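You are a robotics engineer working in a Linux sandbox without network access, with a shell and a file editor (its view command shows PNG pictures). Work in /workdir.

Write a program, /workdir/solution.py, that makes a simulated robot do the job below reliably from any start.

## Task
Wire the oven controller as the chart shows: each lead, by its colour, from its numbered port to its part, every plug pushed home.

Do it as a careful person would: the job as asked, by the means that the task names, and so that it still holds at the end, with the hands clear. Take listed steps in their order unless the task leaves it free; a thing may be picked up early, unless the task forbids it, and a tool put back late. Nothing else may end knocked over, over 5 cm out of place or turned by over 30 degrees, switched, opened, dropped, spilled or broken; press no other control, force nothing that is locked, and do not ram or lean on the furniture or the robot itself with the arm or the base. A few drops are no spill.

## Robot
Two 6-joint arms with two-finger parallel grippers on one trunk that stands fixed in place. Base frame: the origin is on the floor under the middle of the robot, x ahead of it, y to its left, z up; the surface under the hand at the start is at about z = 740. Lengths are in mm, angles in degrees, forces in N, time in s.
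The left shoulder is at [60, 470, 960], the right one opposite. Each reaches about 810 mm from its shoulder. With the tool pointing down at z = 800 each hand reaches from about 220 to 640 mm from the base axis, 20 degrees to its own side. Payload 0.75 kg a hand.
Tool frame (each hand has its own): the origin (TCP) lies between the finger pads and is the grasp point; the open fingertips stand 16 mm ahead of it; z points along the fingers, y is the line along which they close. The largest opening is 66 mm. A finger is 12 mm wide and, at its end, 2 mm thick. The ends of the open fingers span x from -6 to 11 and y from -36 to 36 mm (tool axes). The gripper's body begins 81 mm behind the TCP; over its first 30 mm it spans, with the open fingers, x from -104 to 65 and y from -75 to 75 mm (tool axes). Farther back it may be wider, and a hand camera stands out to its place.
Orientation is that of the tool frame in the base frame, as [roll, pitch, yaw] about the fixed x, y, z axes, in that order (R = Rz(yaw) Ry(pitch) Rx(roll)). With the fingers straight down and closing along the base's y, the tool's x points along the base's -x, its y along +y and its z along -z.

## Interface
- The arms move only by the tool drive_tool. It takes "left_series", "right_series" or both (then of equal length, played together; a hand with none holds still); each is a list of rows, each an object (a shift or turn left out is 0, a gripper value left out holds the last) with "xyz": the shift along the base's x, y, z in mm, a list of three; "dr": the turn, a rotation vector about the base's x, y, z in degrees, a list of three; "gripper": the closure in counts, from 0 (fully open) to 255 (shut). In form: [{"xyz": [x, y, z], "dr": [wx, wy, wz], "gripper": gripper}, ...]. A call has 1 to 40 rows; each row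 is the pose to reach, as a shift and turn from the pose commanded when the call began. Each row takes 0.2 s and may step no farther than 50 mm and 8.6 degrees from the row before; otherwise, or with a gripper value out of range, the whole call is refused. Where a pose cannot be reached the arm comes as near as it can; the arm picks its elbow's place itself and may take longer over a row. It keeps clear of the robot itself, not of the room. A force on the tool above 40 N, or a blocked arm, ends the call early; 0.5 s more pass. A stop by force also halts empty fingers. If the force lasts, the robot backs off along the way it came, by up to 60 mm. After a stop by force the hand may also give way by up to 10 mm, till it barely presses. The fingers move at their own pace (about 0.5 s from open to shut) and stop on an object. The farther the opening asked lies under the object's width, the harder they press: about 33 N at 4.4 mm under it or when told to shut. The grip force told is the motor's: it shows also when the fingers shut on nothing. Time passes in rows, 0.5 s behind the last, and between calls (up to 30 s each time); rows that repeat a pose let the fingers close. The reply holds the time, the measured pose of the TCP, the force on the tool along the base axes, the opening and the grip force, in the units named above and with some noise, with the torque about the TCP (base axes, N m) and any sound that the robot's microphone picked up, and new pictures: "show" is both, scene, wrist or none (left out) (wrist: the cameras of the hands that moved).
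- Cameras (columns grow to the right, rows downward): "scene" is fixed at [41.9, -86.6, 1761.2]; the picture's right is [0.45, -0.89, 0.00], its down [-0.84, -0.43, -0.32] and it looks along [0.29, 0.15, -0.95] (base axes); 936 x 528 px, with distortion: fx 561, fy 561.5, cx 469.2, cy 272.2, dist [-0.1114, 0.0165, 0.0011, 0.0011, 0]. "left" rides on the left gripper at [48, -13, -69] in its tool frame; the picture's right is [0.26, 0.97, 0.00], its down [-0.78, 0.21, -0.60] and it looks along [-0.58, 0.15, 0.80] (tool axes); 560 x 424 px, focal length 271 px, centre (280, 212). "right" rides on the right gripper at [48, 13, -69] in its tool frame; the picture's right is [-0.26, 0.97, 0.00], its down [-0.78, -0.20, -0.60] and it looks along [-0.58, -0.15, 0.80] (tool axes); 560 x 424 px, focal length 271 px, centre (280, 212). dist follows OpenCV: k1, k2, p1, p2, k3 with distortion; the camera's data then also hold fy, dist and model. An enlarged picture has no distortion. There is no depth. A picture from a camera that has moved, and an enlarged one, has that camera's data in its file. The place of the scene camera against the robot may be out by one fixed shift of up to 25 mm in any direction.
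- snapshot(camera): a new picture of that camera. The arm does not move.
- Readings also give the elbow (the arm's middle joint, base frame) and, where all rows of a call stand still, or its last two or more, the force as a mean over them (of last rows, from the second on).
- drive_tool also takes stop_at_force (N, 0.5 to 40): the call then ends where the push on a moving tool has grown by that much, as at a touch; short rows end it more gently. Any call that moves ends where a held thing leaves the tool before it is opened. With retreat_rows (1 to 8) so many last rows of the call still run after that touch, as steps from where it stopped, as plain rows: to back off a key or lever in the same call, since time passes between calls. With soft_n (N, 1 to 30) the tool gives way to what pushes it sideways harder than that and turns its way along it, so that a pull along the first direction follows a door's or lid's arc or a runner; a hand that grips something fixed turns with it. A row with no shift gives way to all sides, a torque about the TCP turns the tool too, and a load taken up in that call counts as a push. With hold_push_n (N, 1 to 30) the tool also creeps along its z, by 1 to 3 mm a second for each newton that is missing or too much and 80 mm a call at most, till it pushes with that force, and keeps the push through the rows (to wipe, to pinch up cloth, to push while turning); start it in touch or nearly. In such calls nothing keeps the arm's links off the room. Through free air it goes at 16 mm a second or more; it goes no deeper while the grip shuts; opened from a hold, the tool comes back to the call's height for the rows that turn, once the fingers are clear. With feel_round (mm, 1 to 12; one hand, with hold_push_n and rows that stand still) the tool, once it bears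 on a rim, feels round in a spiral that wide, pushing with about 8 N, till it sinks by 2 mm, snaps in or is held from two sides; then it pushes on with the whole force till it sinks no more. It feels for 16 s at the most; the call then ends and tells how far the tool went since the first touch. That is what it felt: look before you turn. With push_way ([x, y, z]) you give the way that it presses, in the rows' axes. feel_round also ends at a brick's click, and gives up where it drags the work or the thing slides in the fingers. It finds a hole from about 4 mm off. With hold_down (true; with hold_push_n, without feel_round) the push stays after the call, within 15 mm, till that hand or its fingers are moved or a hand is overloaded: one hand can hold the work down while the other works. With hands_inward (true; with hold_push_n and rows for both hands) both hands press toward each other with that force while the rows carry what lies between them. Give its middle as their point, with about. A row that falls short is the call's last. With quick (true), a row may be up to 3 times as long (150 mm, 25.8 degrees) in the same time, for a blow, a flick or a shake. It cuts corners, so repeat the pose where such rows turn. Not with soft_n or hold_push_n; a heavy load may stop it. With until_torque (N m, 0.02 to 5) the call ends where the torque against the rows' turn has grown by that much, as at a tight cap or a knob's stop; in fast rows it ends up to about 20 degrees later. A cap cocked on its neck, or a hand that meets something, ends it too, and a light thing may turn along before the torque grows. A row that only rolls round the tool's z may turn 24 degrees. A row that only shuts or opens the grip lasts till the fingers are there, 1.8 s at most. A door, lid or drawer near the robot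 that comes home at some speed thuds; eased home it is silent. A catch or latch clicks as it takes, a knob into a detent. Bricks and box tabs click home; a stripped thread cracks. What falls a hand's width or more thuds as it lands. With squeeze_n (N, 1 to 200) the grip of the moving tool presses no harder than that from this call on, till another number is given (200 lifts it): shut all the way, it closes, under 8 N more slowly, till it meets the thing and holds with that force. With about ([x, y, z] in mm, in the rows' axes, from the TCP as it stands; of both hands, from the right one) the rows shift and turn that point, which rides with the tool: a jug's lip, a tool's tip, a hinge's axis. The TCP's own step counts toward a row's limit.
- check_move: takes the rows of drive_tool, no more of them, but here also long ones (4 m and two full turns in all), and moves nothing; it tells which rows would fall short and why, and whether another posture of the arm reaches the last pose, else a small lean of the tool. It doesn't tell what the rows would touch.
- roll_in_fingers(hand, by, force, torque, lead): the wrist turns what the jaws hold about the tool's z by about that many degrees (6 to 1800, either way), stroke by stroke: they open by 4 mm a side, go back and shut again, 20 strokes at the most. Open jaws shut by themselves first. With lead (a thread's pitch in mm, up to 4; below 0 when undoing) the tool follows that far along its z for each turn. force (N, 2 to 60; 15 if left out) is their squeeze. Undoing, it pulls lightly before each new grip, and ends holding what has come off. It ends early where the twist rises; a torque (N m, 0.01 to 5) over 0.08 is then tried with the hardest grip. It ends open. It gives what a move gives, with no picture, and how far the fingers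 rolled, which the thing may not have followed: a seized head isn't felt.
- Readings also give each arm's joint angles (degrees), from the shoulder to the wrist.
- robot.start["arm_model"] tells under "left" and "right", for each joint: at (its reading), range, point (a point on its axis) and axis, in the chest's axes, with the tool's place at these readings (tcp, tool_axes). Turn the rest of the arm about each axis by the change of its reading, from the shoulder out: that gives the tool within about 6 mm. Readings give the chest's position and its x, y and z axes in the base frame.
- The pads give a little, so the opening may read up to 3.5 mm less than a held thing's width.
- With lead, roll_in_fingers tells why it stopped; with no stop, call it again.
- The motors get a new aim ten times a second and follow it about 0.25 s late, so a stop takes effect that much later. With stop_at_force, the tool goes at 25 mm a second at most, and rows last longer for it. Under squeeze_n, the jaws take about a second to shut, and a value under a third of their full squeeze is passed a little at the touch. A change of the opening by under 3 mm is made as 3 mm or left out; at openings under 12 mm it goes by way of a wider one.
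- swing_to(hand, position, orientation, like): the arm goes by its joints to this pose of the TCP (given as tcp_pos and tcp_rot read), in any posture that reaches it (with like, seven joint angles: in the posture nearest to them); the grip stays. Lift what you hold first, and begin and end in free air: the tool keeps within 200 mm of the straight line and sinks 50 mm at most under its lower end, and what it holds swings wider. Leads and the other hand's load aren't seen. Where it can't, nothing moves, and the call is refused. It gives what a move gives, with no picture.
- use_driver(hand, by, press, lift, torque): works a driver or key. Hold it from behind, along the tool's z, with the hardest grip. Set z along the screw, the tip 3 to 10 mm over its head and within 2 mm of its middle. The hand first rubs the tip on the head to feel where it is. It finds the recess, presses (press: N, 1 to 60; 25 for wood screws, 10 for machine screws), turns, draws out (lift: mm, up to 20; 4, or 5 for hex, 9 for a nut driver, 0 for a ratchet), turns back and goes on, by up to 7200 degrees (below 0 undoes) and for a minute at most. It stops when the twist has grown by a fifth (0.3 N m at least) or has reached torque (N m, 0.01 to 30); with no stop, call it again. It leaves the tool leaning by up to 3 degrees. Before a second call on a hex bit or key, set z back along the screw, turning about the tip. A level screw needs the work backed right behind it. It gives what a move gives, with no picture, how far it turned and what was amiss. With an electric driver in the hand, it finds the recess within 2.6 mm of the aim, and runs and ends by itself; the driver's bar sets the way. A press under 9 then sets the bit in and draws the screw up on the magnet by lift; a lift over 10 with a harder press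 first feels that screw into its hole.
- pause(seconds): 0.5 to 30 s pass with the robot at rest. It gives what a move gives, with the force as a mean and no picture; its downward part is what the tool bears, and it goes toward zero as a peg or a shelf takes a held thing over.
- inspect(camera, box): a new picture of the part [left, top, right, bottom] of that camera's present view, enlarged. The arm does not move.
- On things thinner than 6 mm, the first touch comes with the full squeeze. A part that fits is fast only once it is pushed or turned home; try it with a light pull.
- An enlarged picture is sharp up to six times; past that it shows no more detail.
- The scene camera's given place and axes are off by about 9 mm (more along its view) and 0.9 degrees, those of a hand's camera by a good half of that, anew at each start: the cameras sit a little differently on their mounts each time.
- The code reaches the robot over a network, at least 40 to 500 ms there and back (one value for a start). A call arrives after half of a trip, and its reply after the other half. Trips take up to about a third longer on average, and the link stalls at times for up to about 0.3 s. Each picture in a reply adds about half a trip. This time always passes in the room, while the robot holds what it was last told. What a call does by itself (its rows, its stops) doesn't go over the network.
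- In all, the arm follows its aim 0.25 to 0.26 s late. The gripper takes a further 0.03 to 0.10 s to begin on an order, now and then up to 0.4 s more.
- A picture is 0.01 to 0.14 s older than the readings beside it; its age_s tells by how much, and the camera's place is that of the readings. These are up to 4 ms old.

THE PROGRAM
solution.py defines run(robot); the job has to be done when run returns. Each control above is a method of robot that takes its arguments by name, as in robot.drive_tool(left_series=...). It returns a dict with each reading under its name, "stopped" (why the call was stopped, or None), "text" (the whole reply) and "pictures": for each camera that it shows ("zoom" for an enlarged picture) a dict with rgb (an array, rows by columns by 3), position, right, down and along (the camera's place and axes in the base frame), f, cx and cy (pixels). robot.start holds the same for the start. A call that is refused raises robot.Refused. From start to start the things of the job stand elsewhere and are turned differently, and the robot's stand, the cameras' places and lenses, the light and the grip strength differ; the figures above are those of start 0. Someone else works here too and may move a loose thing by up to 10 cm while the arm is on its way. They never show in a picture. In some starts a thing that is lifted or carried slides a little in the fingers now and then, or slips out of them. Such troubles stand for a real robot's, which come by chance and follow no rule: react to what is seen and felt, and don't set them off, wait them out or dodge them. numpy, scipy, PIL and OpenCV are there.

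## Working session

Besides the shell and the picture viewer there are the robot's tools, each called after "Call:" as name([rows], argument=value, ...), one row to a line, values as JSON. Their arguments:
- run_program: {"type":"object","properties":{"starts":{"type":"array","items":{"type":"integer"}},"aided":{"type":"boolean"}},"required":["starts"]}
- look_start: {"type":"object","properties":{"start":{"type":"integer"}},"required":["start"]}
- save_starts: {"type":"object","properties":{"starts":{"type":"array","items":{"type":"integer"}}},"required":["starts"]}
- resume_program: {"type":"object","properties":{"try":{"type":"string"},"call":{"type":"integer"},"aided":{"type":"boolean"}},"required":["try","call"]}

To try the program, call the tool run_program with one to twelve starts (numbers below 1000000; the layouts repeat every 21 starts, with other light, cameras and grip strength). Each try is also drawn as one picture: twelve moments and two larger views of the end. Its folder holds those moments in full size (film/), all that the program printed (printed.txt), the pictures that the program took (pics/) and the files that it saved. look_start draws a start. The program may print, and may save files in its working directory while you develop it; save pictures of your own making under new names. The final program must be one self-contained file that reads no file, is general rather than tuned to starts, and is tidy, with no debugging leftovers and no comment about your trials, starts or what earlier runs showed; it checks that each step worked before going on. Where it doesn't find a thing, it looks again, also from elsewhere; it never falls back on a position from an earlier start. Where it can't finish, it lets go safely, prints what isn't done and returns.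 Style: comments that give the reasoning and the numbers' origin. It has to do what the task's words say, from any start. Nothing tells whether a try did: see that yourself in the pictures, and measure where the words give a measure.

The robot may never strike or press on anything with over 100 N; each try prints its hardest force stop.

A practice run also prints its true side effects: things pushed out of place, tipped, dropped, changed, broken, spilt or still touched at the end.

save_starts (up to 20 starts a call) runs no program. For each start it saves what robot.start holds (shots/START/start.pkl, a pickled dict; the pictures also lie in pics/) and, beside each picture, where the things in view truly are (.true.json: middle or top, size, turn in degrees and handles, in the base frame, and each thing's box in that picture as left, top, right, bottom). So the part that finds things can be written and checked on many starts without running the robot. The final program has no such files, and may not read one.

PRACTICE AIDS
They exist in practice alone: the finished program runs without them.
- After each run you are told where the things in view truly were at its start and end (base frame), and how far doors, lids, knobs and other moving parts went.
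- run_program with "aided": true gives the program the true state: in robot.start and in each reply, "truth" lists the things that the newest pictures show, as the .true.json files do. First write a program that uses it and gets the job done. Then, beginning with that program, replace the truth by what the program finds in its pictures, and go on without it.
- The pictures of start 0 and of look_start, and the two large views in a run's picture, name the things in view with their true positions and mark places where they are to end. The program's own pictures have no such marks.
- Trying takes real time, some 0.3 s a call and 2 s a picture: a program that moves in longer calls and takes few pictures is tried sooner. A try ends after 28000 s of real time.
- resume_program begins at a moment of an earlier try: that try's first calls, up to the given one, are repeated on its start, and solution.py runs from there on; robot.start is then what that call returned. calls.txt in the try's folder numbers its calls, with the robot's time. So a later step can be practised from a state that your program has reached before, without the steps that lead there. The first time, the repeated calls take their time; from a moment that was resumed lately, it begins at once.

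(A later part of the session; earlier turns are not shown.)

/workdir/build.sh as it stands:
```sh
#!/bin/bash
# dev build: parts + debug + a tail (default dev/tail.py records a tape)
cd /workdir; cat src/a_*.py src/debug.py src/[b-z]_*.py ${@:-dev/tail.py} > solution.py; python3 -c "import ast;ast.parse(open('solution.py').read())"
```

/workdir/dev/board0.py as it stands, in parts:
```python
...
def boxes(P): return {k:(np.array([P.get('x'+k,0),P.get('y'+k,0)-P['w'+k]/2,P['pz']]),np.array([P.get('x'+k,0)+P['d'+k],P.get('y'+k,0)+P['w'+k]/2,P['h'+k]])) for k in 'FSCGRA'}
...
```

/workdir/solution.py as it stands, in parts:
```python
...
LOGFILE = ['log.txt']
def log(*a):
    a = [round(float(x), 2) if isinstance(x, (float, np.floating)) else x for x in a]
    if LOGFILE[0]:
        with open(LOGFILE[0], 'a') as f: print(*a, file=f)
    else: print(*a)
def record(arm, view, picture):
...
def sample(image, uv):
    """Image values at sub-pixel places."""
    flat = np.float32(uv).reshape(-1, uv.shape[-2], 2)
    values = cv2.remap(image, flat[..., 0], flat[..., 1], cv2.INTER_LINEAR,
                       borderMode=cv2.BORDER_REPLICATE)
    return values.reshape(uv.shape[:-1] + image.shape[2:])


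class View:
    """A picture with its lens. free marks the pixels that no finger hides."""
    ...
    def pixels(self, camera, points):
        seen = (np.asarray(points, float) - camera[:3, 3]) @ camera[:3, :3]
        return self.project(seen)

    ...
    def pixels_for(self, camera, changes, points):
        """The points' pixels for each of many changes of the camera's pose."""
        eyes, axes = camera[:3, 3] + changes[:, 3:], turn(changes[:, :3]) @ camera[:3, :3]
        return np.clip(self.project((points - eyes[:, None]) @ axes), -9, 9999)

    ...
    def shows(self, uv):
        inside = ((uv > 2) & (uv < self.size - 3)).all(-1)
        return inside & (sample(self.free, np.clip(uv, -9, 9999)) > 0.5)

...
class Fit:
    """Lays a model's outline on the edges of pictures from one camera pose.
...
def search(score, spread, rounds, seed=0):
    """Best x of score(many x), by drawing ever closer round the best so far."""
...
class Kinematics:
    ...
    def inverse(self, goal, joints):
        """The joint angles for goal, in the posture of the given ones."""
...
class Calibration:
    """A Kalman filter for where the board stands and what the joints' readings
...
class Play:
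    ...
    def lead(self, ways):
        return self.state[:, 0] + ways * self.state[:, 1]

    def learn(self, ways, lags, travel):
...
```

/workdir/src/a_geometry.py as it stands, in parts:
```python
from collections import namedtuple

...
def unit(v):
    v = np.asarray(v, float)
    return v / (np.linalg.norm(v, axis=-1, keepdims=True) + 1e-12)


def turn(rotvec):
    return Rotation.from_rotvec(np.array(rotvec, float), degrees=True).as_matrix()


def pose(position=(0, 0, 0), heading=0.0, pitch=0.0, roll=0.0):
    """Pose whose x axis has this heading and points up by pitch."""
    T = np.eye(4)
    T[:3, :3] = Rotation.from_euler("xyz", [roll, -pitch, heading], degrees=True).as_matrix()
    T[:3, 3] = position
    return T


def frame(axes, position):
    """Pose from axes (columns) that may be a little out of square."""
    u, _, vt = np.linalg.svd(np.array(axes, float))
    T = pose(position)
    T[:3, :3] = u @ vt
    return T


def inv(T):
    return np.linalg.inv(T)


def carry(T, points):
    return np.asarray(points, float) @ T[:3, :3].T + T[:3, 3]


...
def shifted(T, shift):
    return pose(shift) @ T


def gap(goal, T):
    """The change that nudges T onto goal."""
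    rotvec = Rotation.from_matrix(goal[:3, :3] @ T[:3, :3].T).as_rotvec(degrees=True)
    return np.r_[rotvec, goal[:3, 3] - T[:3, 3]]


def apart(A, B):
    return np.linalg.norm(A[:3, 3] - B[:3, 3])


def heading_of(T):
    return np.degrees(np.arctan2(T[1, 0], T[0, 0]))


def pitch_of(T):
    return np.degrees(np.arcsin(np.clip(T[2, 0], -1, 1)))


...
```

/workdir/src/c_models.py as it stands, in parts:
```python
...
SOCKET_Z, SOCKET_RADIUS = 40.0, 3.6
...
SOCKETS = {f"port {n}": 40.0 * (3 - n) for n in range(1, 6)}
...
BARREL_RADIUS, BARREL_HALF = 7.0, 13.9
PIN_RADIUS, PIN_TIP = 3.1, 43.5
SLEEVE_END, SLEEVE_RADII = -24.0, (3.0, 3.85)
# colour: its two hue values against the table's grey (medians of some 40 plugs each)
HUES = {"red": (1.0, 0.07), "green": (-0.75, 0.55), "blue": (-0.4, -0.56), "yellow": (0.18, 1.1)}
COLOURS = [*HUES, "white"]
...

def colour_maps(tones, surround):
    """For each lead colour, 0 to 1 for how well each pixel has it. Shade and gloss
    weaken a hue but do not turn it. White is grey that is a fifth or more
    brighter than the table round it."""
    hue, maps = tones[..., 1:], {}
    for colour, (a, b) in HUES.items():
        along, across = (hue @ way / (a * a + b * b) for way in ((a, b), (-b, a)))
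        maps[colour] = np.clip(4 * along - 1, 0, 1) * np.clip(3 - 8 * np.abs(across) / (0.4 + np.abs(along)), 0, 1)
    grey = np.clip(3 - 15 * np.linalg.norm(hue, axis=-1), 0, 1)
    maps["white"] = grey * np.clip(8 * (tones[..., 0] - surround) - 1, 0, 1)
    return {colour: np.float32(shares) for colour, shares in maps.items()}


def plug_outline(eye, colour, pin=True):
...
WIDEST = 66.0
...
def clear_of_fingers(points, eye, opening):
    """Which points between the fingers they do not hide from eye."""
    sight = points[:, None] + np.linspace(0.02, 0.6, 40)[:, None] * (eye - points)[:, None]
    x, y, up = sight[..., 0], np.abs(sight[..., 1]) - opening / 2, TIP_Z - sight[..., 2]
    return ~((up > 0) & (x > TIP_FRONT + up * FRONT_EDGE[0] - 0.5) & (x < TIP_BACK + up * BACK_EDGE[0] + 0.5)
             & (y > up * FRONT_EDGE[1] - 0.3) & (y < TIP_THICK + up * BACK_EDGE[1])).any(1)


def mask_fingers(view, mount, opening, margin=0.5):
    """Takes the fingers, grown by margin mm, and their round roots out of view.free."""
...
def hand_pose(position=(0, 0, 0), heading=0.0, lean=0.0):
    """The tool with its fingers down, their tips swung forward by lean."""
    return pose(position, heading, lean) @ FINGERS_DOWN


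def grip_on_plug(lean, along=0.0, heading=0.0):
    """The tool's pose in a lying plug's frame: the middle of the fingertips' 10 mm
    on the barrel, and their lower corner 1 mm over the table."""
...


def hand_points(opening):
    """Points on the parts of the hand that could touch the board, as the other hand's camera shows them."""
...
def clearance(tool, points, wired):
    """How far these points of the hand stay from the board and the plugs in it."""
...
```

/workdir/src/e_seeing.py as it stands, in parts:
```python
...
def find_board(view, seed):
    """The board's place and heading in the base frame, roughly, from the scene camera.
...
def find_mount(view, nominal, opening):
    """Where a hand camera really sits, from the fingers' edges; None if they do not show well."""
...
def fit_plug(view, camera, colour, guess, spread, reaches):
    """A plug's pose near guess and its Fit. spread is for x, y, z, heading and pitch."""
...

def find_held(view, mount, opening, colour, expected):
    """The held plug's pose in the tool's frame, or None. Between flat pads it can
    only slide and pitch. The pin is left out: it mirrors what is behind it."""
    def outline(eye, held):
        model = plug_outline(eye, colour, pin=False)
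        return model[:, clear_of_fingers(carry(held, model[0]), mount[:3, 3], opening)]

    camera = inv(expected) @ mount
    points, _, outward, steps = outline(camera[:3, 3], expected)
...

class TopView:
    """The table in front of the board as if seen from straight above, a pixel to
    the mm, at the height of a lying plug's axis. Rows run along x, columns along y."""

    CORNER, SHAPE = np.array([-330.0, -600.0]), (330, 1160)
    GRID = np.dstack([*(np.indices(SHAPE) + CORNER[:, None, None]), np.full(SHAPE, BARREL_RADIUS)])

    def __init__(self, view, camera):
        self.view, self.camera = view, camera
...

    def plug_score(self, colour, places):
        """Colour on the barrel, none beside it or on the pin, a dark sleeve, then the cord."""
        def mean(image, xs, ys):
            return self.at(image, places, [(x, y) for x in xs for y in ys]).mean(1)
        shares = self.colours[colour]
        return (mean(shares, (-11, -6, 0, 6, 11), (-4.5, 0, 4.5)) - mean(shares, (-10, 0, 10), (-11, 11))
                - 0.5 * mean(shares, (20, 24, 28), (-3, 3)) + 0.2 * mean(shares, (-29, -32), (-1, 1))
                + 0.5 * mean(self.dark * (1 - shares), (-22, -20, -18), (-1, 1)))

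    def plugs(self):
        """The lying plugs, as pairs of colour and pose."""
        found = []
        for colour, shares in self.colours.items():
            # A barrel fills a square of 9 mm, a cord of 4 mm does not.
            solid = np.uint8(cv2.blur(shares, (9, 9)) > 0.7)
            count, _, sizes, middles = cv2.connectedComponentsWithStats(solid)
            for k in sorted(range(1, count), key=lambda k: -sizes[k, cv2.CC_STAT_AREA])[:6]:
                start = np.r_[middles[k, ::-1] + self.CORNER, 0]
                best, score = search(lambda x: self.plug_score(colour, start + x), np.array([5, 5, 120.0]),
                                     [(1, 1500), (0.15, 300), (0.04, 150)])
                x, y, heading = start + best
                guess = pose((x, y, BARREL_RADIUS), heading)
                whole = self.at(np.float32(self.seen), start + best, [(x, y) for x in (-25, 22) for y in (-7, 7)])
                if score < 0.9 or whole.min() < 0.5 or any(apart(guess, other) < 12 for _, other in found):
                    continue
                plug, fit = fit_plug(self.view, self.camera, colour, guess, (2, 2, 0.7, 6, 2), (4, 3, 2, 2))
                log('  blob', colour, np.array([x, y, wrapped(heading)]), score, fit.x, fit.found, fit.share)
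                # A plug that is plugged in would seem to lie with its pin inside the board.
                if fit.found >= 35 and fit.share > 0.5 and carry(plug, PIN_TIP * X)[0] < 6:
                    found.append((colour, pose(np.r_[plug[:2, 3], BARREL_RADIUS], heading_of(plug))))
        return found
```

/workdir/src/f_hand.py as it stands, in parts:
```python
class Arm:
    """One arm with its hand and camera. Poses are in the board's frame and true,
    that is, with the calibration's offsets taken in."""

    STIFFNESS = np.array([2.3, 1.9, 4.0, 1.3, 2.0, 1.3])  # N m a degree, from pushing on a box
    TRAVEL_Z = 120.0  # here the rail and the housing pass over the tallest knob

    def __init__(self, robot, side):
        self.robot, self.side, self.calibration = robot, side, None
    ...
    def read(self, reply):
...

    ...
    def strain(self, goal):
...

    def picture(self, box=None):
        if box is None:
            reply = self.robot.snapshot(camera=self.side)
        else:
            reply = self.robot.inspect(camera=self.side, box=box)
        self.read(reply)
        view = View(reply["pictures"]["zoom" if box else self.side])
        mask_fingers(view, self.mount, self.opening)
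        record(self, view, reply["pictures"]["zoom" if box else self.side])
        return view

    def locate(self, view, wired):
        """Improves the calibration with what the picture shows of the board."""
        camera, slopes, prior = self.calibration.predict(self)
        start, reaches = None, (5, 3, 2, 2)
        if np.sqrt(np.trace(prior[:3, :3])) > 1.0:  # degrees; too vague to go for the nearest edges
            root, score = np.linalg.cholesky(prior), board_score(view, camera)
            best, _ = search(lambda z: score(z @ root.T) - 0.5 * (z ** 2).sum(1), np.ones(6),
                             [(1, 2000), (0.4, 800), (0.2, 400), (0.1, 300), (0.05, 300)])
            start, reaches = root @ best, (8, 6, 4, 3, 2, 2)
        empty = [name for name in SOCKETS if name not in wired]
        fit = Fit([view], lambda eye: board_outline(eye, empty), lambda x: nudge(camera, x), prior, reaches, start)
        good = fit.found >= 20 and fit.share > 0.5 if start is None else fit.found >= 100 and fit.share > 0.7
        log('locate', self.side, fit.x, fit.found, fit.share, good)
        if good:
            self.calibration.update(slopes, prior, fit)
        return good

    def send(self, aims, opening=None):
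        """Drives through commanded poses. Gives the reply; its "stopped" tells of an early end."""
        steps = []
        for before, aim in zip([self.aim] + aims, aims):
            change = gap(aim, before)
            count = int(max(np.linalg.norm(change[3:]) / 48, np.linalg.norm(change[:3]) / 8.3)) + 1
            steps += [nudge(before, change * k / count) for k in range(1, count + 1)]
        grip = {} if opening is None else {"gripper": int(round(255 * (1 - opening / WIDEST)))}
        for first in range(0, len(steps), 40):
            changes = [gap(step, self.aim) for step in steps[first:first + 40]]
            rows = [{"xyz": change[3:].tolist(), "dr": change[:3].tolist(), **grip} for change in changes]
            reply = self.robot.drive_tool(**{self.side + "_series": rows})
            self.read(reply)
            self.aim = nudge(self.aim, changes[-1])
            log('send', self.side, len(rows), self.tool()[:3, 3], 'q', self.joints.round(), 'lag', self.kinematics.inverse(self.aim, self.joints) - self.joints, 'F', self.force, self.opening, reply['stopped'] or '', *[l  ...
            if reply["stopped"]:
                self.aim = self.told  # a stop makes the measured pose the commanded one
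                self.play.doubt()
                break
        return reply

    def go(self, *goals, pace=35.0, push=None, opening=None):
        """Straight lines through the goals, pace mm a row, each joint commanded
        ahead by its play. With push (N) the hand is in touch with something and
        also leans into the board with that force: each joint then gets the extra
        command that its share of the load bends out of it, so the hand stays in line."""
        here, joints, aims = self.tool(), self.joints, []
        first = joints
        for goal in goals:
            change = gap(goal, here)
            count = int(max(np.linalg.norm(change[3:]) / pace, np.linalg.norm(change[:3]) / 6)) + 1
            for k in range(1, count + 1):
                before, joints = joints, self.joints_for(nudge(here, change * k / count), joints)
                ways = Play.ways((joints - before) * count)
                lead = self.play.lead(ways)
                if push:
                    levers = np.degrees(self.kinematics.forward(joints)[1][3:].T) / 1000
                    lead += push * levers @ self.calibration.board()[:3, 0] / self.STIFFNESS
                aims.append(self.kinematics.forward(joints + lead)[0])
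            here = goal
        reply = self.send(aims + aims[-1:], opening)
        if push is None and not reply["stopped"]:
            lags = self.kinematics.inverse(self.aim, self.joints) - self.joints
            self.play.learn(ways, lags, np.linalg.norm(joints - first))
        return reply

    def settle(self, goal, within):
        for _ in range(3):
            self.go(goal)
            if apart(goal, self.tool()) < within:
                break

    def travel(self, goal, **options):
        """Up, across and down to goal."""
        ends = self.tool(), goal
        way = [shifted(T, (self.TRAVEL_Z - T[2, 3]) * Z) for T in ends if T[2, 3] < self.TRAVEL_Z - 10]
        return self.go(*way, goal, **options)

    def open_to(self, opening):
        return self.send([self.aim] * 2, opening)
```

```bash
cd /workdir && python3 - <<'E'
p='src/e_seeing.py'; s=open(p).read()
a=s.index('def find_held('); b=s.index('class TopView')
s=s[:a]+'''def find_barrel(view, camera, colour, guess, spread, shows):
    """The pose of a plug that is held in line, by the pads or by a socket, or None.
    spread tells how far it may have slid, sunk and pitched from guess, shows(points)
    what is not hidden. The pin is left out: it mirrors what is behind it."""
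    def outline(eye, plug):
        model = plug_outline(eye, colour, pin=False)
        return model[:, shows(carry(plug, model[0]))]

    local, spread = inv(guess) @ camera, np.array(spread, float)
    points, _, outward, steps = outline(local[:3, 3], guess)
    pixel = np.linalg.norm(local[:3, 3]) / view.f  # mm
    soft = cv2.GaussianBlur(view.rgb, (0, 0), max(0.35 / pixel, 0.6))

    def contrast(slips):
        rotvec = np.outer(slips[:, 2], Y)
        eyes = np.einsum("nij,nj->ni", turn(rotvec), local[:3, 3] - slips[:, [0, 0, 1]] * [1, 0, 1])
        changes = np.c_[rotvec, eyes - local[:3, 3]]
        outside, inside = (sample(soft, view.pixels_for(local, changes, points + way * outward))
                           for way in (0.8, -0.8))
        return np.tanh(((outside - inside) * steps).sum(2) / 20).sum(1) - 0.3 * ((slips / spread) ** 2).sum(1)

    (x, z, pitch), _ = search(contrast, spread, [(1, 3000), (0.25, 800), (0.08, 400)])
    rough = guess @ pose((x, 0, z), pitch=pitch)

    def place(x):
        return rough @ pose(x[:3], x[3], x[4])
    fit = Fit([view], lambda eye: outline(eye, rough), lambda x: inv(place(x)) @ camera,
              np.diag(np.square([1.5, 0.5, spread[1] / 2, 0.8, spread[2] / 2])),
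              np.array([2.5, 1.5, 1, 0.8]) * max(view.f / 271, 2))
    log('barrel', colour, np.array([x, z, pitch]), fit.x, fit.found, fit.share)
    return place(fit.x) if fit.found >= 22 else None


'''+s[b:]
s=s.replace('''    def plug_score(self''','''    def shows(self, plug):
        corners = [(x, y) for x in (SLEEVE_END, 22) for y in (-BARREL_RADIUS, BARREL_RADIUS)]
        return self.at(np.float32(self.seen), flat(plug), corners).min() > 0.5

    def plug_score(self''')
s=s.replace('''                whole = self.at(np.float32(self.seen), start + best, [(x, y) for x in (-25, 22) for y in (-7, 7)])
                if score < 0.9 or whole.min() < 0.5 or any(apart(guess, other) < 12 for _, other in found):''','''                if score < 0.9 or not self.shows(guess) or any(apart(guess, other.pose) < 12 for other in found):''')
s=s.replace('''found.append((colour, pose(np.r_[plug[:2, 3], BARREL_RADIUS], heading_of(plug))))''','''found.append(Plug(colour, lying(plug)))''')
s=s.replace('''        """The lying plugs, as pairs of colour and pose."""
''','')
s=s.replace('''class TopView:''','''Plug = namedtuple("Plug", "colour pose")


class TopView:''')
open(p,'w').write(s)

p='src/a_geometry.py'; s=open(p).read()
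s=s.replace('''    return np.degrees(np.arctan2(T[1, 0], T[0, 0]))
''','''    return np.degrees(np.arctan2(T[..., 1, 0], T[..., 0, 0]))


def flat(T):
    """x, y and heading, for one pose or many."""
    return np.stack([T[..., 0, 3], T[..., 1, 3], heading_of(T)], -1)
''')
open(p,'w').write(s)

p='src/c_models.py'; s=open(p).read()
s=s.replace('''def colour_maps(''','''def lying(plug):
    """This pose laid flat on the table."""
    return pose(np.r_[plug[:2, 3], BARREL_RADIUS], heading_of(plug))


def in_line(socket, depth=HOME, roll=0.0):
    """A plug on a socket's axis, its tip that far past the face."""
    return pose((depth - PIN_TIP, SOCKETS[socket], SOCKET_Z), roll=roll)


def colour_maps(''')
s=s.replace('''SLEEVE_END, SLEEVE_RADII = -24.0, (3.0, 3.85)
''','''SLEEVE_END, SLEEVE_RADII = -24.0, (3.0, 3.85)
HOME = PIN_TIP - BARREL_HALF  # the tip's depth when the barrel meets the face
''')
open(p,'w').write(s)

p='src/f_hand.py'; s=open(p).read()
s=s.replace('''class Arm:''','''class Trouble(Exception):
    """A step has not worked out; the plan is made anew from what is then seen."""


class Arm:''')
a=s.index('    def picture(self'); b=s.index('    def locate(')
s=s[:a]+'''    def holds(self):
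        """The pads give, so a barrel of 14 mm reads as about 12.5."""
        return 10.5 < self.opening < 14

    def picture(self):
        picture = self.robot.snapshot(camera=self.side)["pictures"][self.side]
        view = View(picture)
        mask_fingers(view, self.mount, self.opening)
        record(self, view, picture)
        return view

    def find_held(self, colour, expected):
        """The held plug's pose in the tool's frame, from an enlarged picture of the fingertips."""
        picture = self.robot.inspect(camera=self.side, box=[180, 100, 392, 260])["pictures"]["zoom"]
        record(self, View(picture), picture)
        held = find_barrel(View(picture), self.mount, colour, expected, (4, 2.5, 8),
                           lambda points: clear_of_fingers(points, self.mount[:3, 3], self.opening))
        if held is None:
            raise Trouble(f"the {colour} plug does not sit well in the fingers")
        return held

'''+s[b:]
s=s.replace('''            if reply["stopped"]:
                self.aim = self.told  # a stop makes the measured pose the commanded one
''','''            if reply["stopped"] or apart(self.aim, self.told) > 60:
                self.aim = self.told  # an early end makes the measured pose the commanded one
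''')
a=s.index('        reply = self.send(aims + aims[-1:], opening)')
s=s[:a]+'''        reply = self.send(aims + aims[-1:], opening)
        log('   miss', gap(self.tool(), here))
        if push is None:
            if reply["stopped"] or apart(here, self.tool()) > 25:
                raise Trouble(reply["stopped"] or f"the {self.side} arm fell short")
            lags = self.kinematics.inverse(self.aim, self.joints) - self.joints
            self.play.learn(ways, lags, np.linalg.norm(joints - first))
        return reply

    def settle(self, goal, within):
        for _ in range(3):
            self.go(goal)
            if apart(goal, self.tool()) < within:
                break

    def facing(self, place):
        """The level way from the shoulder to place, and its heading."""
        way = unit((place - carry(inv(self.calibration.board()), self.kinematics.shoulder)) * [1, 1, 0])
        return way, np.degrees(np.arctan2(way[1], way[0]))

    def travel(self, goal, opening=None):
        """Up, across and down to goal. A long turn goes by way of facing outward,
        as the other way round would wind the wrist up."""
        start, end = (shifted(T, max(self.TRAVEL_Z - T[2, 3], 0) * Z) for T in (self.tool(), goal))
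        way = [start, end]
        if np.linalg.norm(gap(end, start)[:3]) > 100:
            middle = (start + end)[:3, 3] / 2
            way.insert(1, hand_pose(middle, self.facing(middle)[1]))
        way = [T for T in way if min(apart(T, self.tool()), apart(T, goal)) > 10]
        self.go(*way, goal, pace=45, opening=opening)

    def outlook(self, place, height):
        """A pose from which place shows in the half of the picture that the fingers
        leave free: between straight under the camera and 35 degrees ahead."""
        way, heading = self.facing(place)
        poses = []
        for back, lean in ((0.2, 0), (0.4, 0), (0.6, 8), (0.8, 15), (1.1, 25)):
            x, y, _ = place - back * height * way
            poses.append(hand_pose((min(x, -45), y, height), heading, lean))
        return poses[np.argmin(self.strain(np.array(poses)) + 0.3 * np.arange(len(poses)))]

    def open_to(self, opening):
        self.send([self.aim], opening)
'''
open(p,'w').write(s)
E
cat > src/g_plan.py <<'E'


# ---------------------------------------------------------------- planning

OPEN_TO_PICK, OPEN_TO_LET_GO = 28.0, 22.0  # mm; 7 and 4 mm of air beside the barrel


class Table:
    """What the hand cameras last saw lying in front of the board."""

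    def __init__(self):
        self.plugs = []  # the newest first
        self.colours = {colour: np.zeros(TopView.SHAPE, np.float32) for colour in COLOURS}

    def note(self, top):
        found = top.plugs()
        self.plugs = found + [old for old in self.plugs if not top.shows(old.pose)
                              and all(apart(old.pose, new.pose) > 20 for new in found)]
        for colour, shares in top.colours.items():
            self.colours[colour][top.seen] = shares[top.seen]

    def forget(self, plug):
        self.plugs = [other for other in self.plugs if other is not plug]

    def clutter(self, colour, places, xs, ys):
        """The part of this patch of a plug's frame that other leads cover, for each place."""
        others = np.max([shares for other, shares in self.colours.items() if other != colour], axis=0)
        return TopView.at(others, places, [(x, y) for x in xs for y in ys]).mean(1)

    def best_along(self, plug):
        """Where on the barrel the fingers pinch no cord. A little behind the middle
        leaves room for the plug to slide back under the push."""
        alongs = np.arange(-8, 5)
        places = flat(np.array([plug.pose @ pose(along * X) for along in alongs]))
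        cords = self.clutter(plug.colour, places, np.arange(-6, 7, 2), np.r_[-16:-5:2, 6:17:2])
        log('along', cords)
        return alongs[np.argmin(100 * cords + ((alongs + 2) / 5) ** 2)]


Move = namedtuple("Move", "cost plug arm grip socket spot")  # to the socket, or else to the spot


class Planner:
    """Chooses the next move of a lead. A plug goes straight to its socket if one
    arm can both pick it up and plug it in. Otherwise it is laid down where the
    other arm, or another grip, can take over. Costs are in units of strain."""

    # The hand's lean, and its heading against the plug's. Leaning lifts the hand's body over the boxes.
    GRIPS = [(lean, 0) for lean in (0, 8, 15, 20, 25, 30)] + [(0, 180), (15, 180)]
    EXTRA_MOVE = 2.5

    def __init__(self, arms, table, wired):
        self.arms, self.table, self.wired = arms, table, wired
        self.failures = Counter()
        # Spots lie so far from the face that the hand clears the boxes, and well inside the table's edge.
        self.spots = np.array([pose((x, y, BARREL_RADIUS), heading) for x in range(-210, -119, 18)
                               for y in range(-420, 381, 16) for heading in (0, -25, 25, -55, 55, -90, 90)])
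        self.ways = [(arm, grip) for arm in arms for grip in self.GRIPS]
        self.picking = np.array([arm.strain(self.spots @ self.hold(grip)) for arm, grip in self.ways])
        self.laying = np.array([self.lay_costs(arm, self.spots, self.hold(grip)).min(0) for arm, grip in self.ways])

    @staticmethod
    def hold(grip, along=-2.0):
        return grip_on_plug(grip[0], along, grip[1])

    LAY_ROLLS = (0, -10, 10, -20, 20)

    def lay_costs(self, arm, spots, hold):
        """For each roll about the plug's axis, which lets an arm reach farther sideways."""
        return np.array([arm.strain(spots @ pose(roll=roll) @ hold) + (roll / 28) ** 2 for roll in self.LAY_ROLLS])

    def room(self, tool, opening):
        """A cost for the hand coming within 10 mm of the board or its plugs."""
        free = clearance(tool, hand_points(opening), self.wired)
        return np.inf if free < 2 else (max(0, 10 - free) / 6) ** 2

    def pick_cost(self, arm, plug, hold):
        tool = plug @ hold
        return arm.strain(np.array([tool, shifted(tool, 45 * Z)])).max() + self.room(tool, OPEN_TO_PICK)

    def entry(self, arm, socket, hold):
        """The cost of plugging in with this hold on the plug, and the best roll."""
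        options = [(np.inf, 0)]
        for roll in range(-35, 36, 7):
            before, home = (in_line(socket, depth, roll) @ hold for depth in (-25, HOME))
            cost = arm.strain(np.array([before, home])).max() + (roll / 28) ** 2
            if cost < min(options)[0]:
                options.append((cost + self.room(home, OPEN_TO_LET_GO), roll))
        return min(options)

    def onward(self, socket, untidy):
        """The cost of the rest of the way to the socket: from the hand in each way, and from each spot."""
        entering = np.array([np.inf if grip[1] else self.entry(arm, socket, self.hold(grip))[0]
                             + ((grip[0] - 25) / 20) ** 2 for arm, grip in self.ways])
        from_hand = entering
        for _ in range(2):
            from_spot = self.EXTRA_MOVE + untidy + (self.picking + from_hand[:, None]).min(0)
            from_hand = np.minimum(entering, (self.laying + from_spot).min(1))
        return entering, from_hand, from_spot

    def untidiness(self, colour):
        """For each spot: cords under the plug or the fingers, other plugs near, a cord left askew."""
        places = flat(self.spots)
        cost = 8 * self.table.clutter(colour, places, np.arange(-24, 44, 4), np.arange(-12, 13, 4))
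        cost += 8 * self.table.clutter(colour, places, np.arange(-12, 13, 3), np.arange(-21, 22, 3))
        along = np.array([[x, 0, 0, 1] for x in (-40, -10, 15, 40)], float).T
        for other in self.table.plugs:
            offsets = (self.spots @ along)[..., None] - (other.pose @ along)[:, None]
            cost += (np.maximum(0, 45 - np.linalg.norm(offsets, axis=1).min((1, 2))) / 10) ** 2
        return cost + (places[:, 2] / 60) ** 2

    @staticmethod
    def cord_cost(plug, partner, side, fixed):
        """The cord is 400 mm long and needs some of that for its bends: past 300 it
        drags a loose partner along, past 345 it tugs at a fixed one. Swapping the two
        ends over would twist a loop into it, so the plug keeps to its side (1 is left)."""
        end = np.r_[SLEEVE_END, 0, 0, 1]
        offset = (plug @ end - partner @ end)[..., :3]
        over = np.maximum(0, np.linalg.norm(offset, axis=-1) - 300)
        pull = np.where(over > 45, np.inf, (over / 45) ** 2) if fixed else over / 50
        return pull + np.clip((30 - side * offset[..., 1]) / 30, 0, 4)

    def next_move(self, plugs, sockets):
        """The best move for a lead with these loose plugs, or None. Its cost is for the whole lead."""
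        sockets = sorted(sockets, key=SOCKETS.get)
        free = [socket for socket in sockets if socket not in self.wired]
        plugs = sorted(plugs, key=lambda plug: plug.pose[1, 3])
        colour = plugs[0].colour
        untidy = self.untidiness(colour)
        routes = [self.onward(socket, untidy) for socket in free]
        failed = np.array([self.failures[colour, arm.side, grip] for arm, grip in self.ways])
        picks = [failed + [self.pick_cost(arm, plug.pose, self.hold(grip)) for arm, grip in self.ways]
                 for plug in plugs]
        moves = []
        for k, (plug, socket) in enumerate(zip(plugs, free)):
            entering, _, from_spot = routes[k]
            side = 1 if socket == sockets[1] else -1
            seat, other_seat = in_line(socket), in_line(sockets[side < 0])
            if len(plugs) == 2:
                partner, rest = plugs[1 - k].pose, min((picks[1 - k] + routes[1 - k][1]).min(), 20)
                seating = self.cord_cost(seat, partner, side, False)
                # From a spot, either end may be plugged in first.
                cord = self.cord_cost(self.spots, partner, side, False) + np.minimum(
                    seating, self.cord_cost(self.spots, other_seat, side, True))
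                seating = seating + min(self.cord_cost(partner, seat, -side, False), 6)
            else:
                rest, seating, cord = 0, 0, self.cord_cost(self.spots, other_seat, side, True)
            for way, (arm, grip) in enumerate(self.ways):
                costs = self.laying[way] + from_spot + cord
                moves += [Move(rest + picks[k][way] + entering[way] + seating, plug, arm, grip, socket, None),
                          Move(rest + picks[k][way] + costs.min(), plug, arm, grip, None, self.spots[costs.argmin()])]
        best = min(moves, key=lambda move: move.cost)
        return best if np.isfinite(best.cost) else None

    def near_spot(self, arm, colour, hold):
        """Where to get rid of a held plug."""
        away = np.linalg.norm(self.spots[:, :2, 3] - arm.tool()[:2, 3], axis=1)
        return self.spots[np.argmin(self.lay_costs(arm, self.spots, hold).min(0) + self.untidiness(colour) + away / 60)]
E
sed -i 's/^from collections import namedtuple/from collections import Counter, namedtuple/' src/a_geometry.py
cat > src/h_job.py <<'E'


# ---------------------------------------------------------------- the job


class Job:
    MOST_MOVES = 45  # ten plugs and a few hand-overs take about 14

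    def __init__(self, robot):
        self.robot = robot
        self.arms = [Arm(robot, side) for side in ("left", "right")]
        self.busy = set(self.arms)  # the arms that are not parked
        self.table = Table()
        self.chart = {}  # colour: its port and its part
        self.wired = {}  # socket: the colour of the plug in it
        self.planner = None

    # ------------------------------------------------------------ looking

    def find_bearings(self):
        """Finds the board in the scene picture and then in each hand's, which also
        shows how the arm's readings are off."""
        scene = self.robot.start["pictures"]["scene"]
        for attempt in range(4):
            calibration = Calibration(*find_board(View(scene), attempt))
            for arm in self.arms:
                arm.calibration = calibration
            if all(self.wake(arm) for arm in self.arms):
                return
            for arm, side in zip(self.arms, (1, -1)):
                arm.go(inv(calibration.board()) @ hand_pose((260 + 20 * attempt, side * (380 - 50 * attempt), 1040)))
            scene = self.robot.snapshot(camera="scene")["pictures"]["scene"]
        raise Trouble("the board was not found")

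    def wake(self, arm):
        picture = self.robot.snapshot(camera=arm.side)["pictures"][arm.side]
        view = View(picture)
        mount = find_mount(view, arm.nominal, arm.opening)
        if mount is None:
            return False
        arm.mount = mount
        mask_fingers(view, mount, arm.opening)
        return arm.locate(view, self.wired)

    def use(self, arm):
        """Parks the other arm in front of its own shoulder."""
        for other in self.busy - {arm}:
            place = (300, 430 if other.side == "left" else -430, 960)
            other.travel(inv(other.calibration.board()) @ hand_pose(place))
        self.busy = {arm}

    def look(self, arm):
        view = arm.picture()
        arm.locate(view, self.wired)
        self.table.note(TopView(view, arm.camera()))
        log('plugs', *[f'{p.colour[0]}{flat(p.pose).round()}' for p in self.table.plugs])
        return view

    def look_at(self, arm, place, height=Arm.TRAVEL_Z):
        self.use(arm)
        arm.travel(arm.outlook(place * [1, 1, 0], height), WIDEST)
        return self.look(arm)

    def nearest_arm(self, y):
        return self.arms[carry(self.arms[0].calibration.board(), y * Y)[1] < 0]

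    def loose(self, colour):
        return [plug for plug in self.table.plugs if plug.colour == colour][:len(self.free_sockets(colour))]

    def free_sockets(self, colour):
        return [socket for socket in self.chart[colour] if socket not in self.wired]

    def all_found(self, colour):
        return len(self.loose(colour)) == len(self.free_sockets(colour))

    def seek(self, colour, near):
        """Looks over the table, outward from y = near, until this lead's loose plugs are found."""
        for x, height in ((-130, 230), (-80, 140), (-210, 140)):
            for y in sorted(np.arange(-480, 480, 0.9 * height), key=lambda y: abs(y - near)):
                if self.all_found(colour):
                    return
                self.look_at(self.nearest_arm(y), np.array([x, y, 0]), height)
        if not self.all_found(colour):
            raise Trouble(f"a {colour} plug is nowhere to be seen")

    def survey(self):
        board = self.arms[0].calibration.board()
        for arm, side in zip(self.arms, (1, -1)):
            self.busy = {arm}  # each keeps to its own side
            for y in (150, 340):
                x, y, _ = carry(inv(board), (0, side * y, 0))
                arm.travel(hand_pose((-215, y, 230)))
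                self.look(arm)
        self.busy = set()

    # ------------------------------------------------------------ handling

    def pick(self, arm, plug, grip):
        """Lifts the plug, and gives the tool's pose in its frame."""
        colour = plug.colour
        hold = Planner.hold(grip, self.table.best_along(plug))
        arm.go(shifted(plug.pose, 45 * Z) @ hold, opening=OPEN_TO_PICK)
        view = arm.picture()
        arm.locate(view, self.wired)
        place, fit = fit_plug(view, arm.camera(), colour, plug.pose, (4, 4, 1.5, 5, 3), (10, 7, 5, 3, 2, 2))
        log('hover', fit.x, fit.found, fit.share)
        if fit.found < 35 or fit.share < 0.45:
            raise Trouble(f"the {colour} plug is not under the hand")
        place = lying(place)
        arm.settle(shifted(place, 14 * Z) @ hold, 1.8)
        arm.go(shifted(place, 0.5 * Z) @ hold)
        self.table.forget(plug)
        arm.open_to(0)
        log('at grasp', gap(arm.tool() @ inv(hold), place), arm.opening)
        if not arm.holds():
            raise Trouble(f"the fingers closed to {arm.opening} mm, not on the {colour} barrel")
        arm.go(shifted(place, 40 * Z) @ hold)
        return hold

    def lay(self, arm, colour, hold, spot):
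        roll = Planner.LAY_ROLLS[self.planner.lay_costs(arm, spot, hold).argmin()]
        # A rolled hand has to stay so high that its lower finger can open over the table.
        down = shifted(spot, (1 + 13 * np.sin(np.radians(abs(roll)))) * Z) @ pose(roll=roll)
        arm.travel(shifted(down, 25 * Z) @ hold)
        hold = inv(arm.find_held(colour, inv(hold)))
        arm.go(down @ hold, pace=12)
        arm.open_to(OPEN_TO_LET_GO)
        arm.go(shifted(arm.tool(), 35 * Z))
        self.look_at(arm, spot[:3, 3])

    def plug_in(self, arm, colour, hold, socket):
        """Lines the plug up by the hand's camera, which sees both it and the board, and pushes it in."""
        arm.travel(in_line(socket, -22, self.planner.entry(arm, socket, hold)[1]) @ hold)
        for aside in ((0, 0), (0, 0), (0, 1.5), (0, -1.5), (1.5, 0), (-1.5, 0)):
            hold = inv(arm.find_held(colour, inv(hold)))
            cost, roll = self.planner.entry(arm, socket, hold)
            log('entry', socket, cost, roll)
            if not np.isfinite(cost):
                raise Trouble(f"the {colour} plug has shifted too far in the fingers")

            def at(depth):
                return shifted(in_line(socket, depth, roll), (0, *aside)) @ hold

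            arm.go(at(-13))
            arm.locate(arm.picture(), self.wired)
            arm.go(at(-7))
            arm.go(at(-2))
            if self.push(arm, at, hold):
                self.wired[socket] = colour
                return
            arm.go(at(-20), push=0)
        raise Trouble(f"the {colour} plug does not enter {socket}")

    def push(self, arm, at, hold):
        """Pushes on in short steps, ever harder where the plug lags, until it snaps
        home. False if the pin has stalled on the face instead of entering."""
        def depth():
            return carry(arm.tool() @ inv(hold), PIN_TIP * X)[0]

        force = 0.0
        while force <= 27.5 and depth() < HOME + 4:
            before = depth()
            reply = arm.go(at(before + 2.8), push=force)
            log('PUSH', force, carry(arm.tool() @ inv(hold), PIN_TIP * X), pitch_of(arm.tool() @ inv(hold)), reply.get('heard'))
            if reply.get("heard") and depth() > HOME - 5 or reply["stopped"]:
                break
            if depth() - before < 1.2:
                if depth() < 4 and force >= 2.5:
                    break
                force += 2.5
        arm.go(arm.tool(), push=0)
        return depth() > 6

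    def withdraw(self, arm):
        """Lets go and backs away upward, along the fingers."""
        arm.open_to(max(OPEN_TO_LET_GO, arm.opening))
        tool = arm.tool()
        arm.go(shifted(tool, -25 * tool[:3, 2]), shifted(tool, 25 * Z - 25 * tool[:3, 2]), push=0)

    def seat_gap(self, arm, view, socket):
        """How far the plug in this socket stands out from home, or None if it does not show."""
        camera = arm.camera()
        plug = find_barrel(view, camera, self.wired[socket], in_line(socket, HOME - 4), (9, 0.8, 1.5),
                           lambda points: view.shows(view.pixels(camera, points)))
        log('seat', socket, None if plug is None else -BARREL_HALF - plug[0, 3])
        return None if plug is None else -BARREL_HALF - plug[0, 3]

    def carry_out(self, move):
        arm, colour = move.arm, move.plug.colour
        hold = self.pick(arm, move.plug, move.grip)
        if move.socket is None:
            return self.lay(arm, colour, hold, move.spot)
        try:
            self.plug_in(arm, colour, hold, move.socket)
        except Trouble:
            if arm.holds():
                self.lay(arm, colour, hold, self.planner.near_spot(arm, colour, hold))
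            raise
        self.withdraw(arm)
        view = self.look_at(arm, in_line(move.socket)[:3, 3] - 40 * X, 100)
        self.seat_gap(arm, view, move.socket)

    # ------------------------------------------------------------ the whole

    def plan(self, colour):
        return self.planner.next_move(self.loose(colour), self.chart[colour])

    def advance(self, colour):
        """One move of this lead, planned again after a fresh look at the plug."""
        near = self.loose(colour)[0].pose[1, 3] if self.loose(colour) else SOCKETS[self.chart[colour][0]]
        seen = []
        for _ in range(5):
            self.seek(colour, near)
            move = self.plan(colour)
            if move is None:
                raise Trouble(f"neither hand can get at the {colour} plugs")
            log('MOVE', colour, flat(move.plug.pose), move.arm.side, move.grip, move.socket or flat(move.spot), move.cost)
            if move.arm in self.busy and any(move.plug is plug for plug in seen):
                break
            near = move.plug.pose[1, 3]
            known = self.table.plugs
            self.look_at(move.arm, move.plug.pose[:3, 3])
            seen = [plug for plug in self.table.plugs if not any(plug is old for old in known)]
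        else:
            raise Trouble(f"the {colour} plugs do not lie still")
        try:
            self.carry_out(move)
        except Trouble:
            self.planner.failures[colour, move.arm.side, move.grip] += 0.5
            self.withdraw(move.arm)
            raise

    def next_lead(self, troubles):
        """A begun lead is finished first, else the easiest is taken; one that gives trouble has to wait."""
        def rank(colour):
            move = self.plan(colour) if self.all_found(colour) else None
            return troubles[colour] // 3, len(self.free_sockets(colour)), move.cost if move else np.inf
        return min((colour for colour in self.chart if self.free_sockets(colour)), key=rank, default=None)

    def wire(self):
        self.find_bearings()
        self.survey()
        self.chart = {"blue": ("port 1", "GAS"), "green": ("port 2", "FONTE"), "red": ("port 3", "FAISCA"),
                      "yellow": ("port 4", "SONDA"), "white": ("port 5", "ALARME")}
        self.planner = Planner(self.arms, self.table, self.wired)
        troubles, colour = Counter(), None
        for _ in range(self.MOST_MOVES):
            if colour is None or not self.free_sockets(colour):
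                colour = self.next_lead(troubles)
            if colour is None:
                break
            try:
                self.advance(colour)
            except Trouble as trouble:
                print("Trying again:", trouble)
                log('TROUBLE', trouble)
                troubles[colour] += 1
                if troubles[colour] % 3 == 0:
                    colour = None
                if sum(troubles.values()) > 8:
                    break


def run(robot):
    job = Job(robot)
    job.wire()
    job.use(None)
    print(len(job.wired), 'wired')
E
./build.sh && cat > dev/t20.py <<'E'
# offline planner check on the truth of the saved starts
import pickle,time,sys
exec(open('solution.py').read()); LOGFILE[0]=None
L=[]; log=lambda *a:L.append(a)
class R:
    def __init__(s,n): s.start=pickle.load(open(f'shots/{n}/start.pkl','rb'))
    def snapshot(s,camera): return s.start
D=pickle.load(open('tmp/startviews.pkl','rb'))
for n in map(int,sys.argv[1:]):
    job=Job(R(n)); job.find_bearings(); t=time.time()
    job.table.plugs=[Plug(c,P) for c,P in [d for d in D if d['n']==n][0]['plugs']]
    job.chart = {"blue": ("port 1", "GAS"), "green": ("port 2", "FONTE"), "red": ("port 3", "FAISCA"), "yellow": ("port 4", "SONDA"), "white": ("port 5", "ALARME")}
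    job.planner=Planner(job.arms,job.table,job.wired)
    print(n,'board',job.arms[0].calibration.state[:4],len(job.table.plugs),time.time()-t)
    col=None
    for k in range(20):
        if col is None or not job.free_sockets(col): col=job.next_lead(Counter())
        if col is None: break
        m=job.plan(col)
        if m is None: print('none',col,[flat(p.pose) for p in job.loose(col)]); break
        print('  ',col,flat(m.plug.pose).round(),m.arm.side,m.grip,(m.socket,job.planner.entry(m.arm,m.socket,Planner.hold(m.grip))[1]) if m.socket else flat(m.spot).round(),round(float(m.cost),1))
        job.table.forget(m.plug)
        if m.socket: job.wired[m.socket]=col
        else: job.table.plugs.insert(0,Plug(col,m.spot))
    print(time.time()-t)
E
python3 dev/t20.py 0 11 16
```

```text
0 board [  0.57 492.7   15.27 739.54] 10 0.10258269309997559
   blue [-79. -98. -33.] right (25, 0) ('GAS', 0) 0.8
   blue [-47. -64. -28.] left (30, 0) ('port 1', 0) 0.7
   yellow [ -90. -174.   21.] right (15, 0) [-210.   -4.    0.] 3.3
   yellow [ -72. -222.   21.] right (20, 0) ('port 4', 14) 0.8
   yellow [-210.   -4.    0.] left (25, 0) ('SONDA', 0) 0.0
   red [-57. 204.  -1.] left (30, 0) [-120.  -36.    0.] 3.4
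   red [-46. 256.   0.] left (20, 0) ('port 3', -14) 0.7
   red [-120.  -36.    0.] right (25, 0) ('FAISCA', -7) 0.1
   white [-95.  94.  -3.] left (30, 0) [-210. -116.  -25.] 5.7
   white [-95. 147.   2.] left (30, 0) [-210.  -20.    0.] 2.9
   white [-210.  -20.    0.] right (25, 0) ('port 5', 7) 0.5
   white [-210. -116.  -25.] right (20, 0) ('ALARME', -7) 0.2
   green [-122. -290.   30.] right (8, 0) [-174.   60.    0.] 8.6
   green [ -97. -335.   30.] right (8, 0) [-210.  -20.    0.] 3.1
   green [-210.  -20.    0.] left (30, 0) ('port 2', 0) 0.9
   green [-174.   60.    0.] left (25, 0) ('FONTE', 7) 0.1
3.2733821868896484
11 board [  0.75 495.63  21.87 740.54] 10 0.09919023513793945
   blue [-84. -94. -31.] right (25, 0) ('GAS', 0) 0.4
   blue [-58. -50. -31.] left (30, 0) ('port 1', 0) 0.3
   yellow [ -77. -189.  -23.] right (30, 0) [-210.   -4.    0.] 2.9
   yellow [ -98. -236.  -23.] right (30, 0) ('port 4', 7) 0.4
   yellow [-210.   -4.    0.] left (25, 0) ('SONDA', 0) 0.0
   red [-52. 243.  28.] left (30, 0) [-120.  -36.    0.] 3.4
   red [-77. 288.  28.] left (30, 0) ('port 3', -7) 0.4
   red [-120.  -36.    0.] right (25, 0) ('FAISCA', -7) 0.1
   white [-83.  81. -20.] left (30, 0) [-210. -116.  -25.] 5.8
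   white [-63. 128. -24.] left (20, 0) [-210.  -20.    0.] 2.9
   white [-210.  -20.    0.] right (25, 0) ('port 5', 7) 0.5
   white [-210. -116.  -25.] right (20, 0) ('ALARME', -7) 0.2
   green [ -65. -320.  -15.] right (30, 0) [-174.   76.   25.] 8.4
   green [ -79. -369.  -15.] right (30, 0) ('port 2', 14) 2.9
   green [-174.   76.   25.] left (25, 0) ('FONTE', 7) 0.1
2.4699530601501465
16 board [ -0.19 544.47 119.15 740.28] 10 0.09696722030639648
   blue [-128.  -55.  -23.] left (30, 0) ('GAS', -35) 2.7
   blue [-99. -19. -24.] left (25, 0) ('port 1', 0) 0.0
   white [-103.   45.    3.] left (30, 0) [-210. -116.    0.] 3.1
   white [-104.   97.    8.] left (30, 0) ('port 5', -14) 0.6
   white [-210. -116.    0.] right (25, 0) ('ALARME', 0) 0.1
   red [-78. 311.   7.] left (0, 0) [-210.  -20.   25.] 7.2
   red [-85. 362.   7.] left (15, 0) ('port 3', -7) 2.3
   red [-210.  -20.   25.] right (30, 0) ('FAISCA', 0) 0.7
   green [ -81. -379.   21.] right (0, 0) [-210. -180.  -25.] 10.0
   green [ -62. -427.   21.] right (15, 0) [-210. -228.  -25.] 8.2
   green [-210. -180.  -25.] left (30, 0) [-210.   76.    0.] 3.6
   green [-210. -228.  -25.] left (30, 0) ('port 2', 0) 1.0
   green [-210.   76.    0.] left (20, 0) ('FONTE', 7) 0.2
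   yellow [ -64. -134.   34.] right (30, 0) [-210.   -4.   25.] 23.6
   yellow [-210.   -4.   25.] left (0, 0) [-192.   60.    0.] 22.6
   yellow [-192.   60.    0.] left (0, 0) [-210.   -4.    0.] 22.6
   yellow [-210.   -4.    0.] left (0, 0) [-210.   44.    0.] 22.6
   yellow [-210.   44.    0.] left (0, 0) [-210.   -4.    0.] 22.6
   yellow [-210.   -4.    0.] left (0, 0) [-210.   44.    0.] 22.6
   yellow [-210.   44.    0.] left (0, 0) [-210.   -4.    0.] 22.6
2.9542481899261475
```

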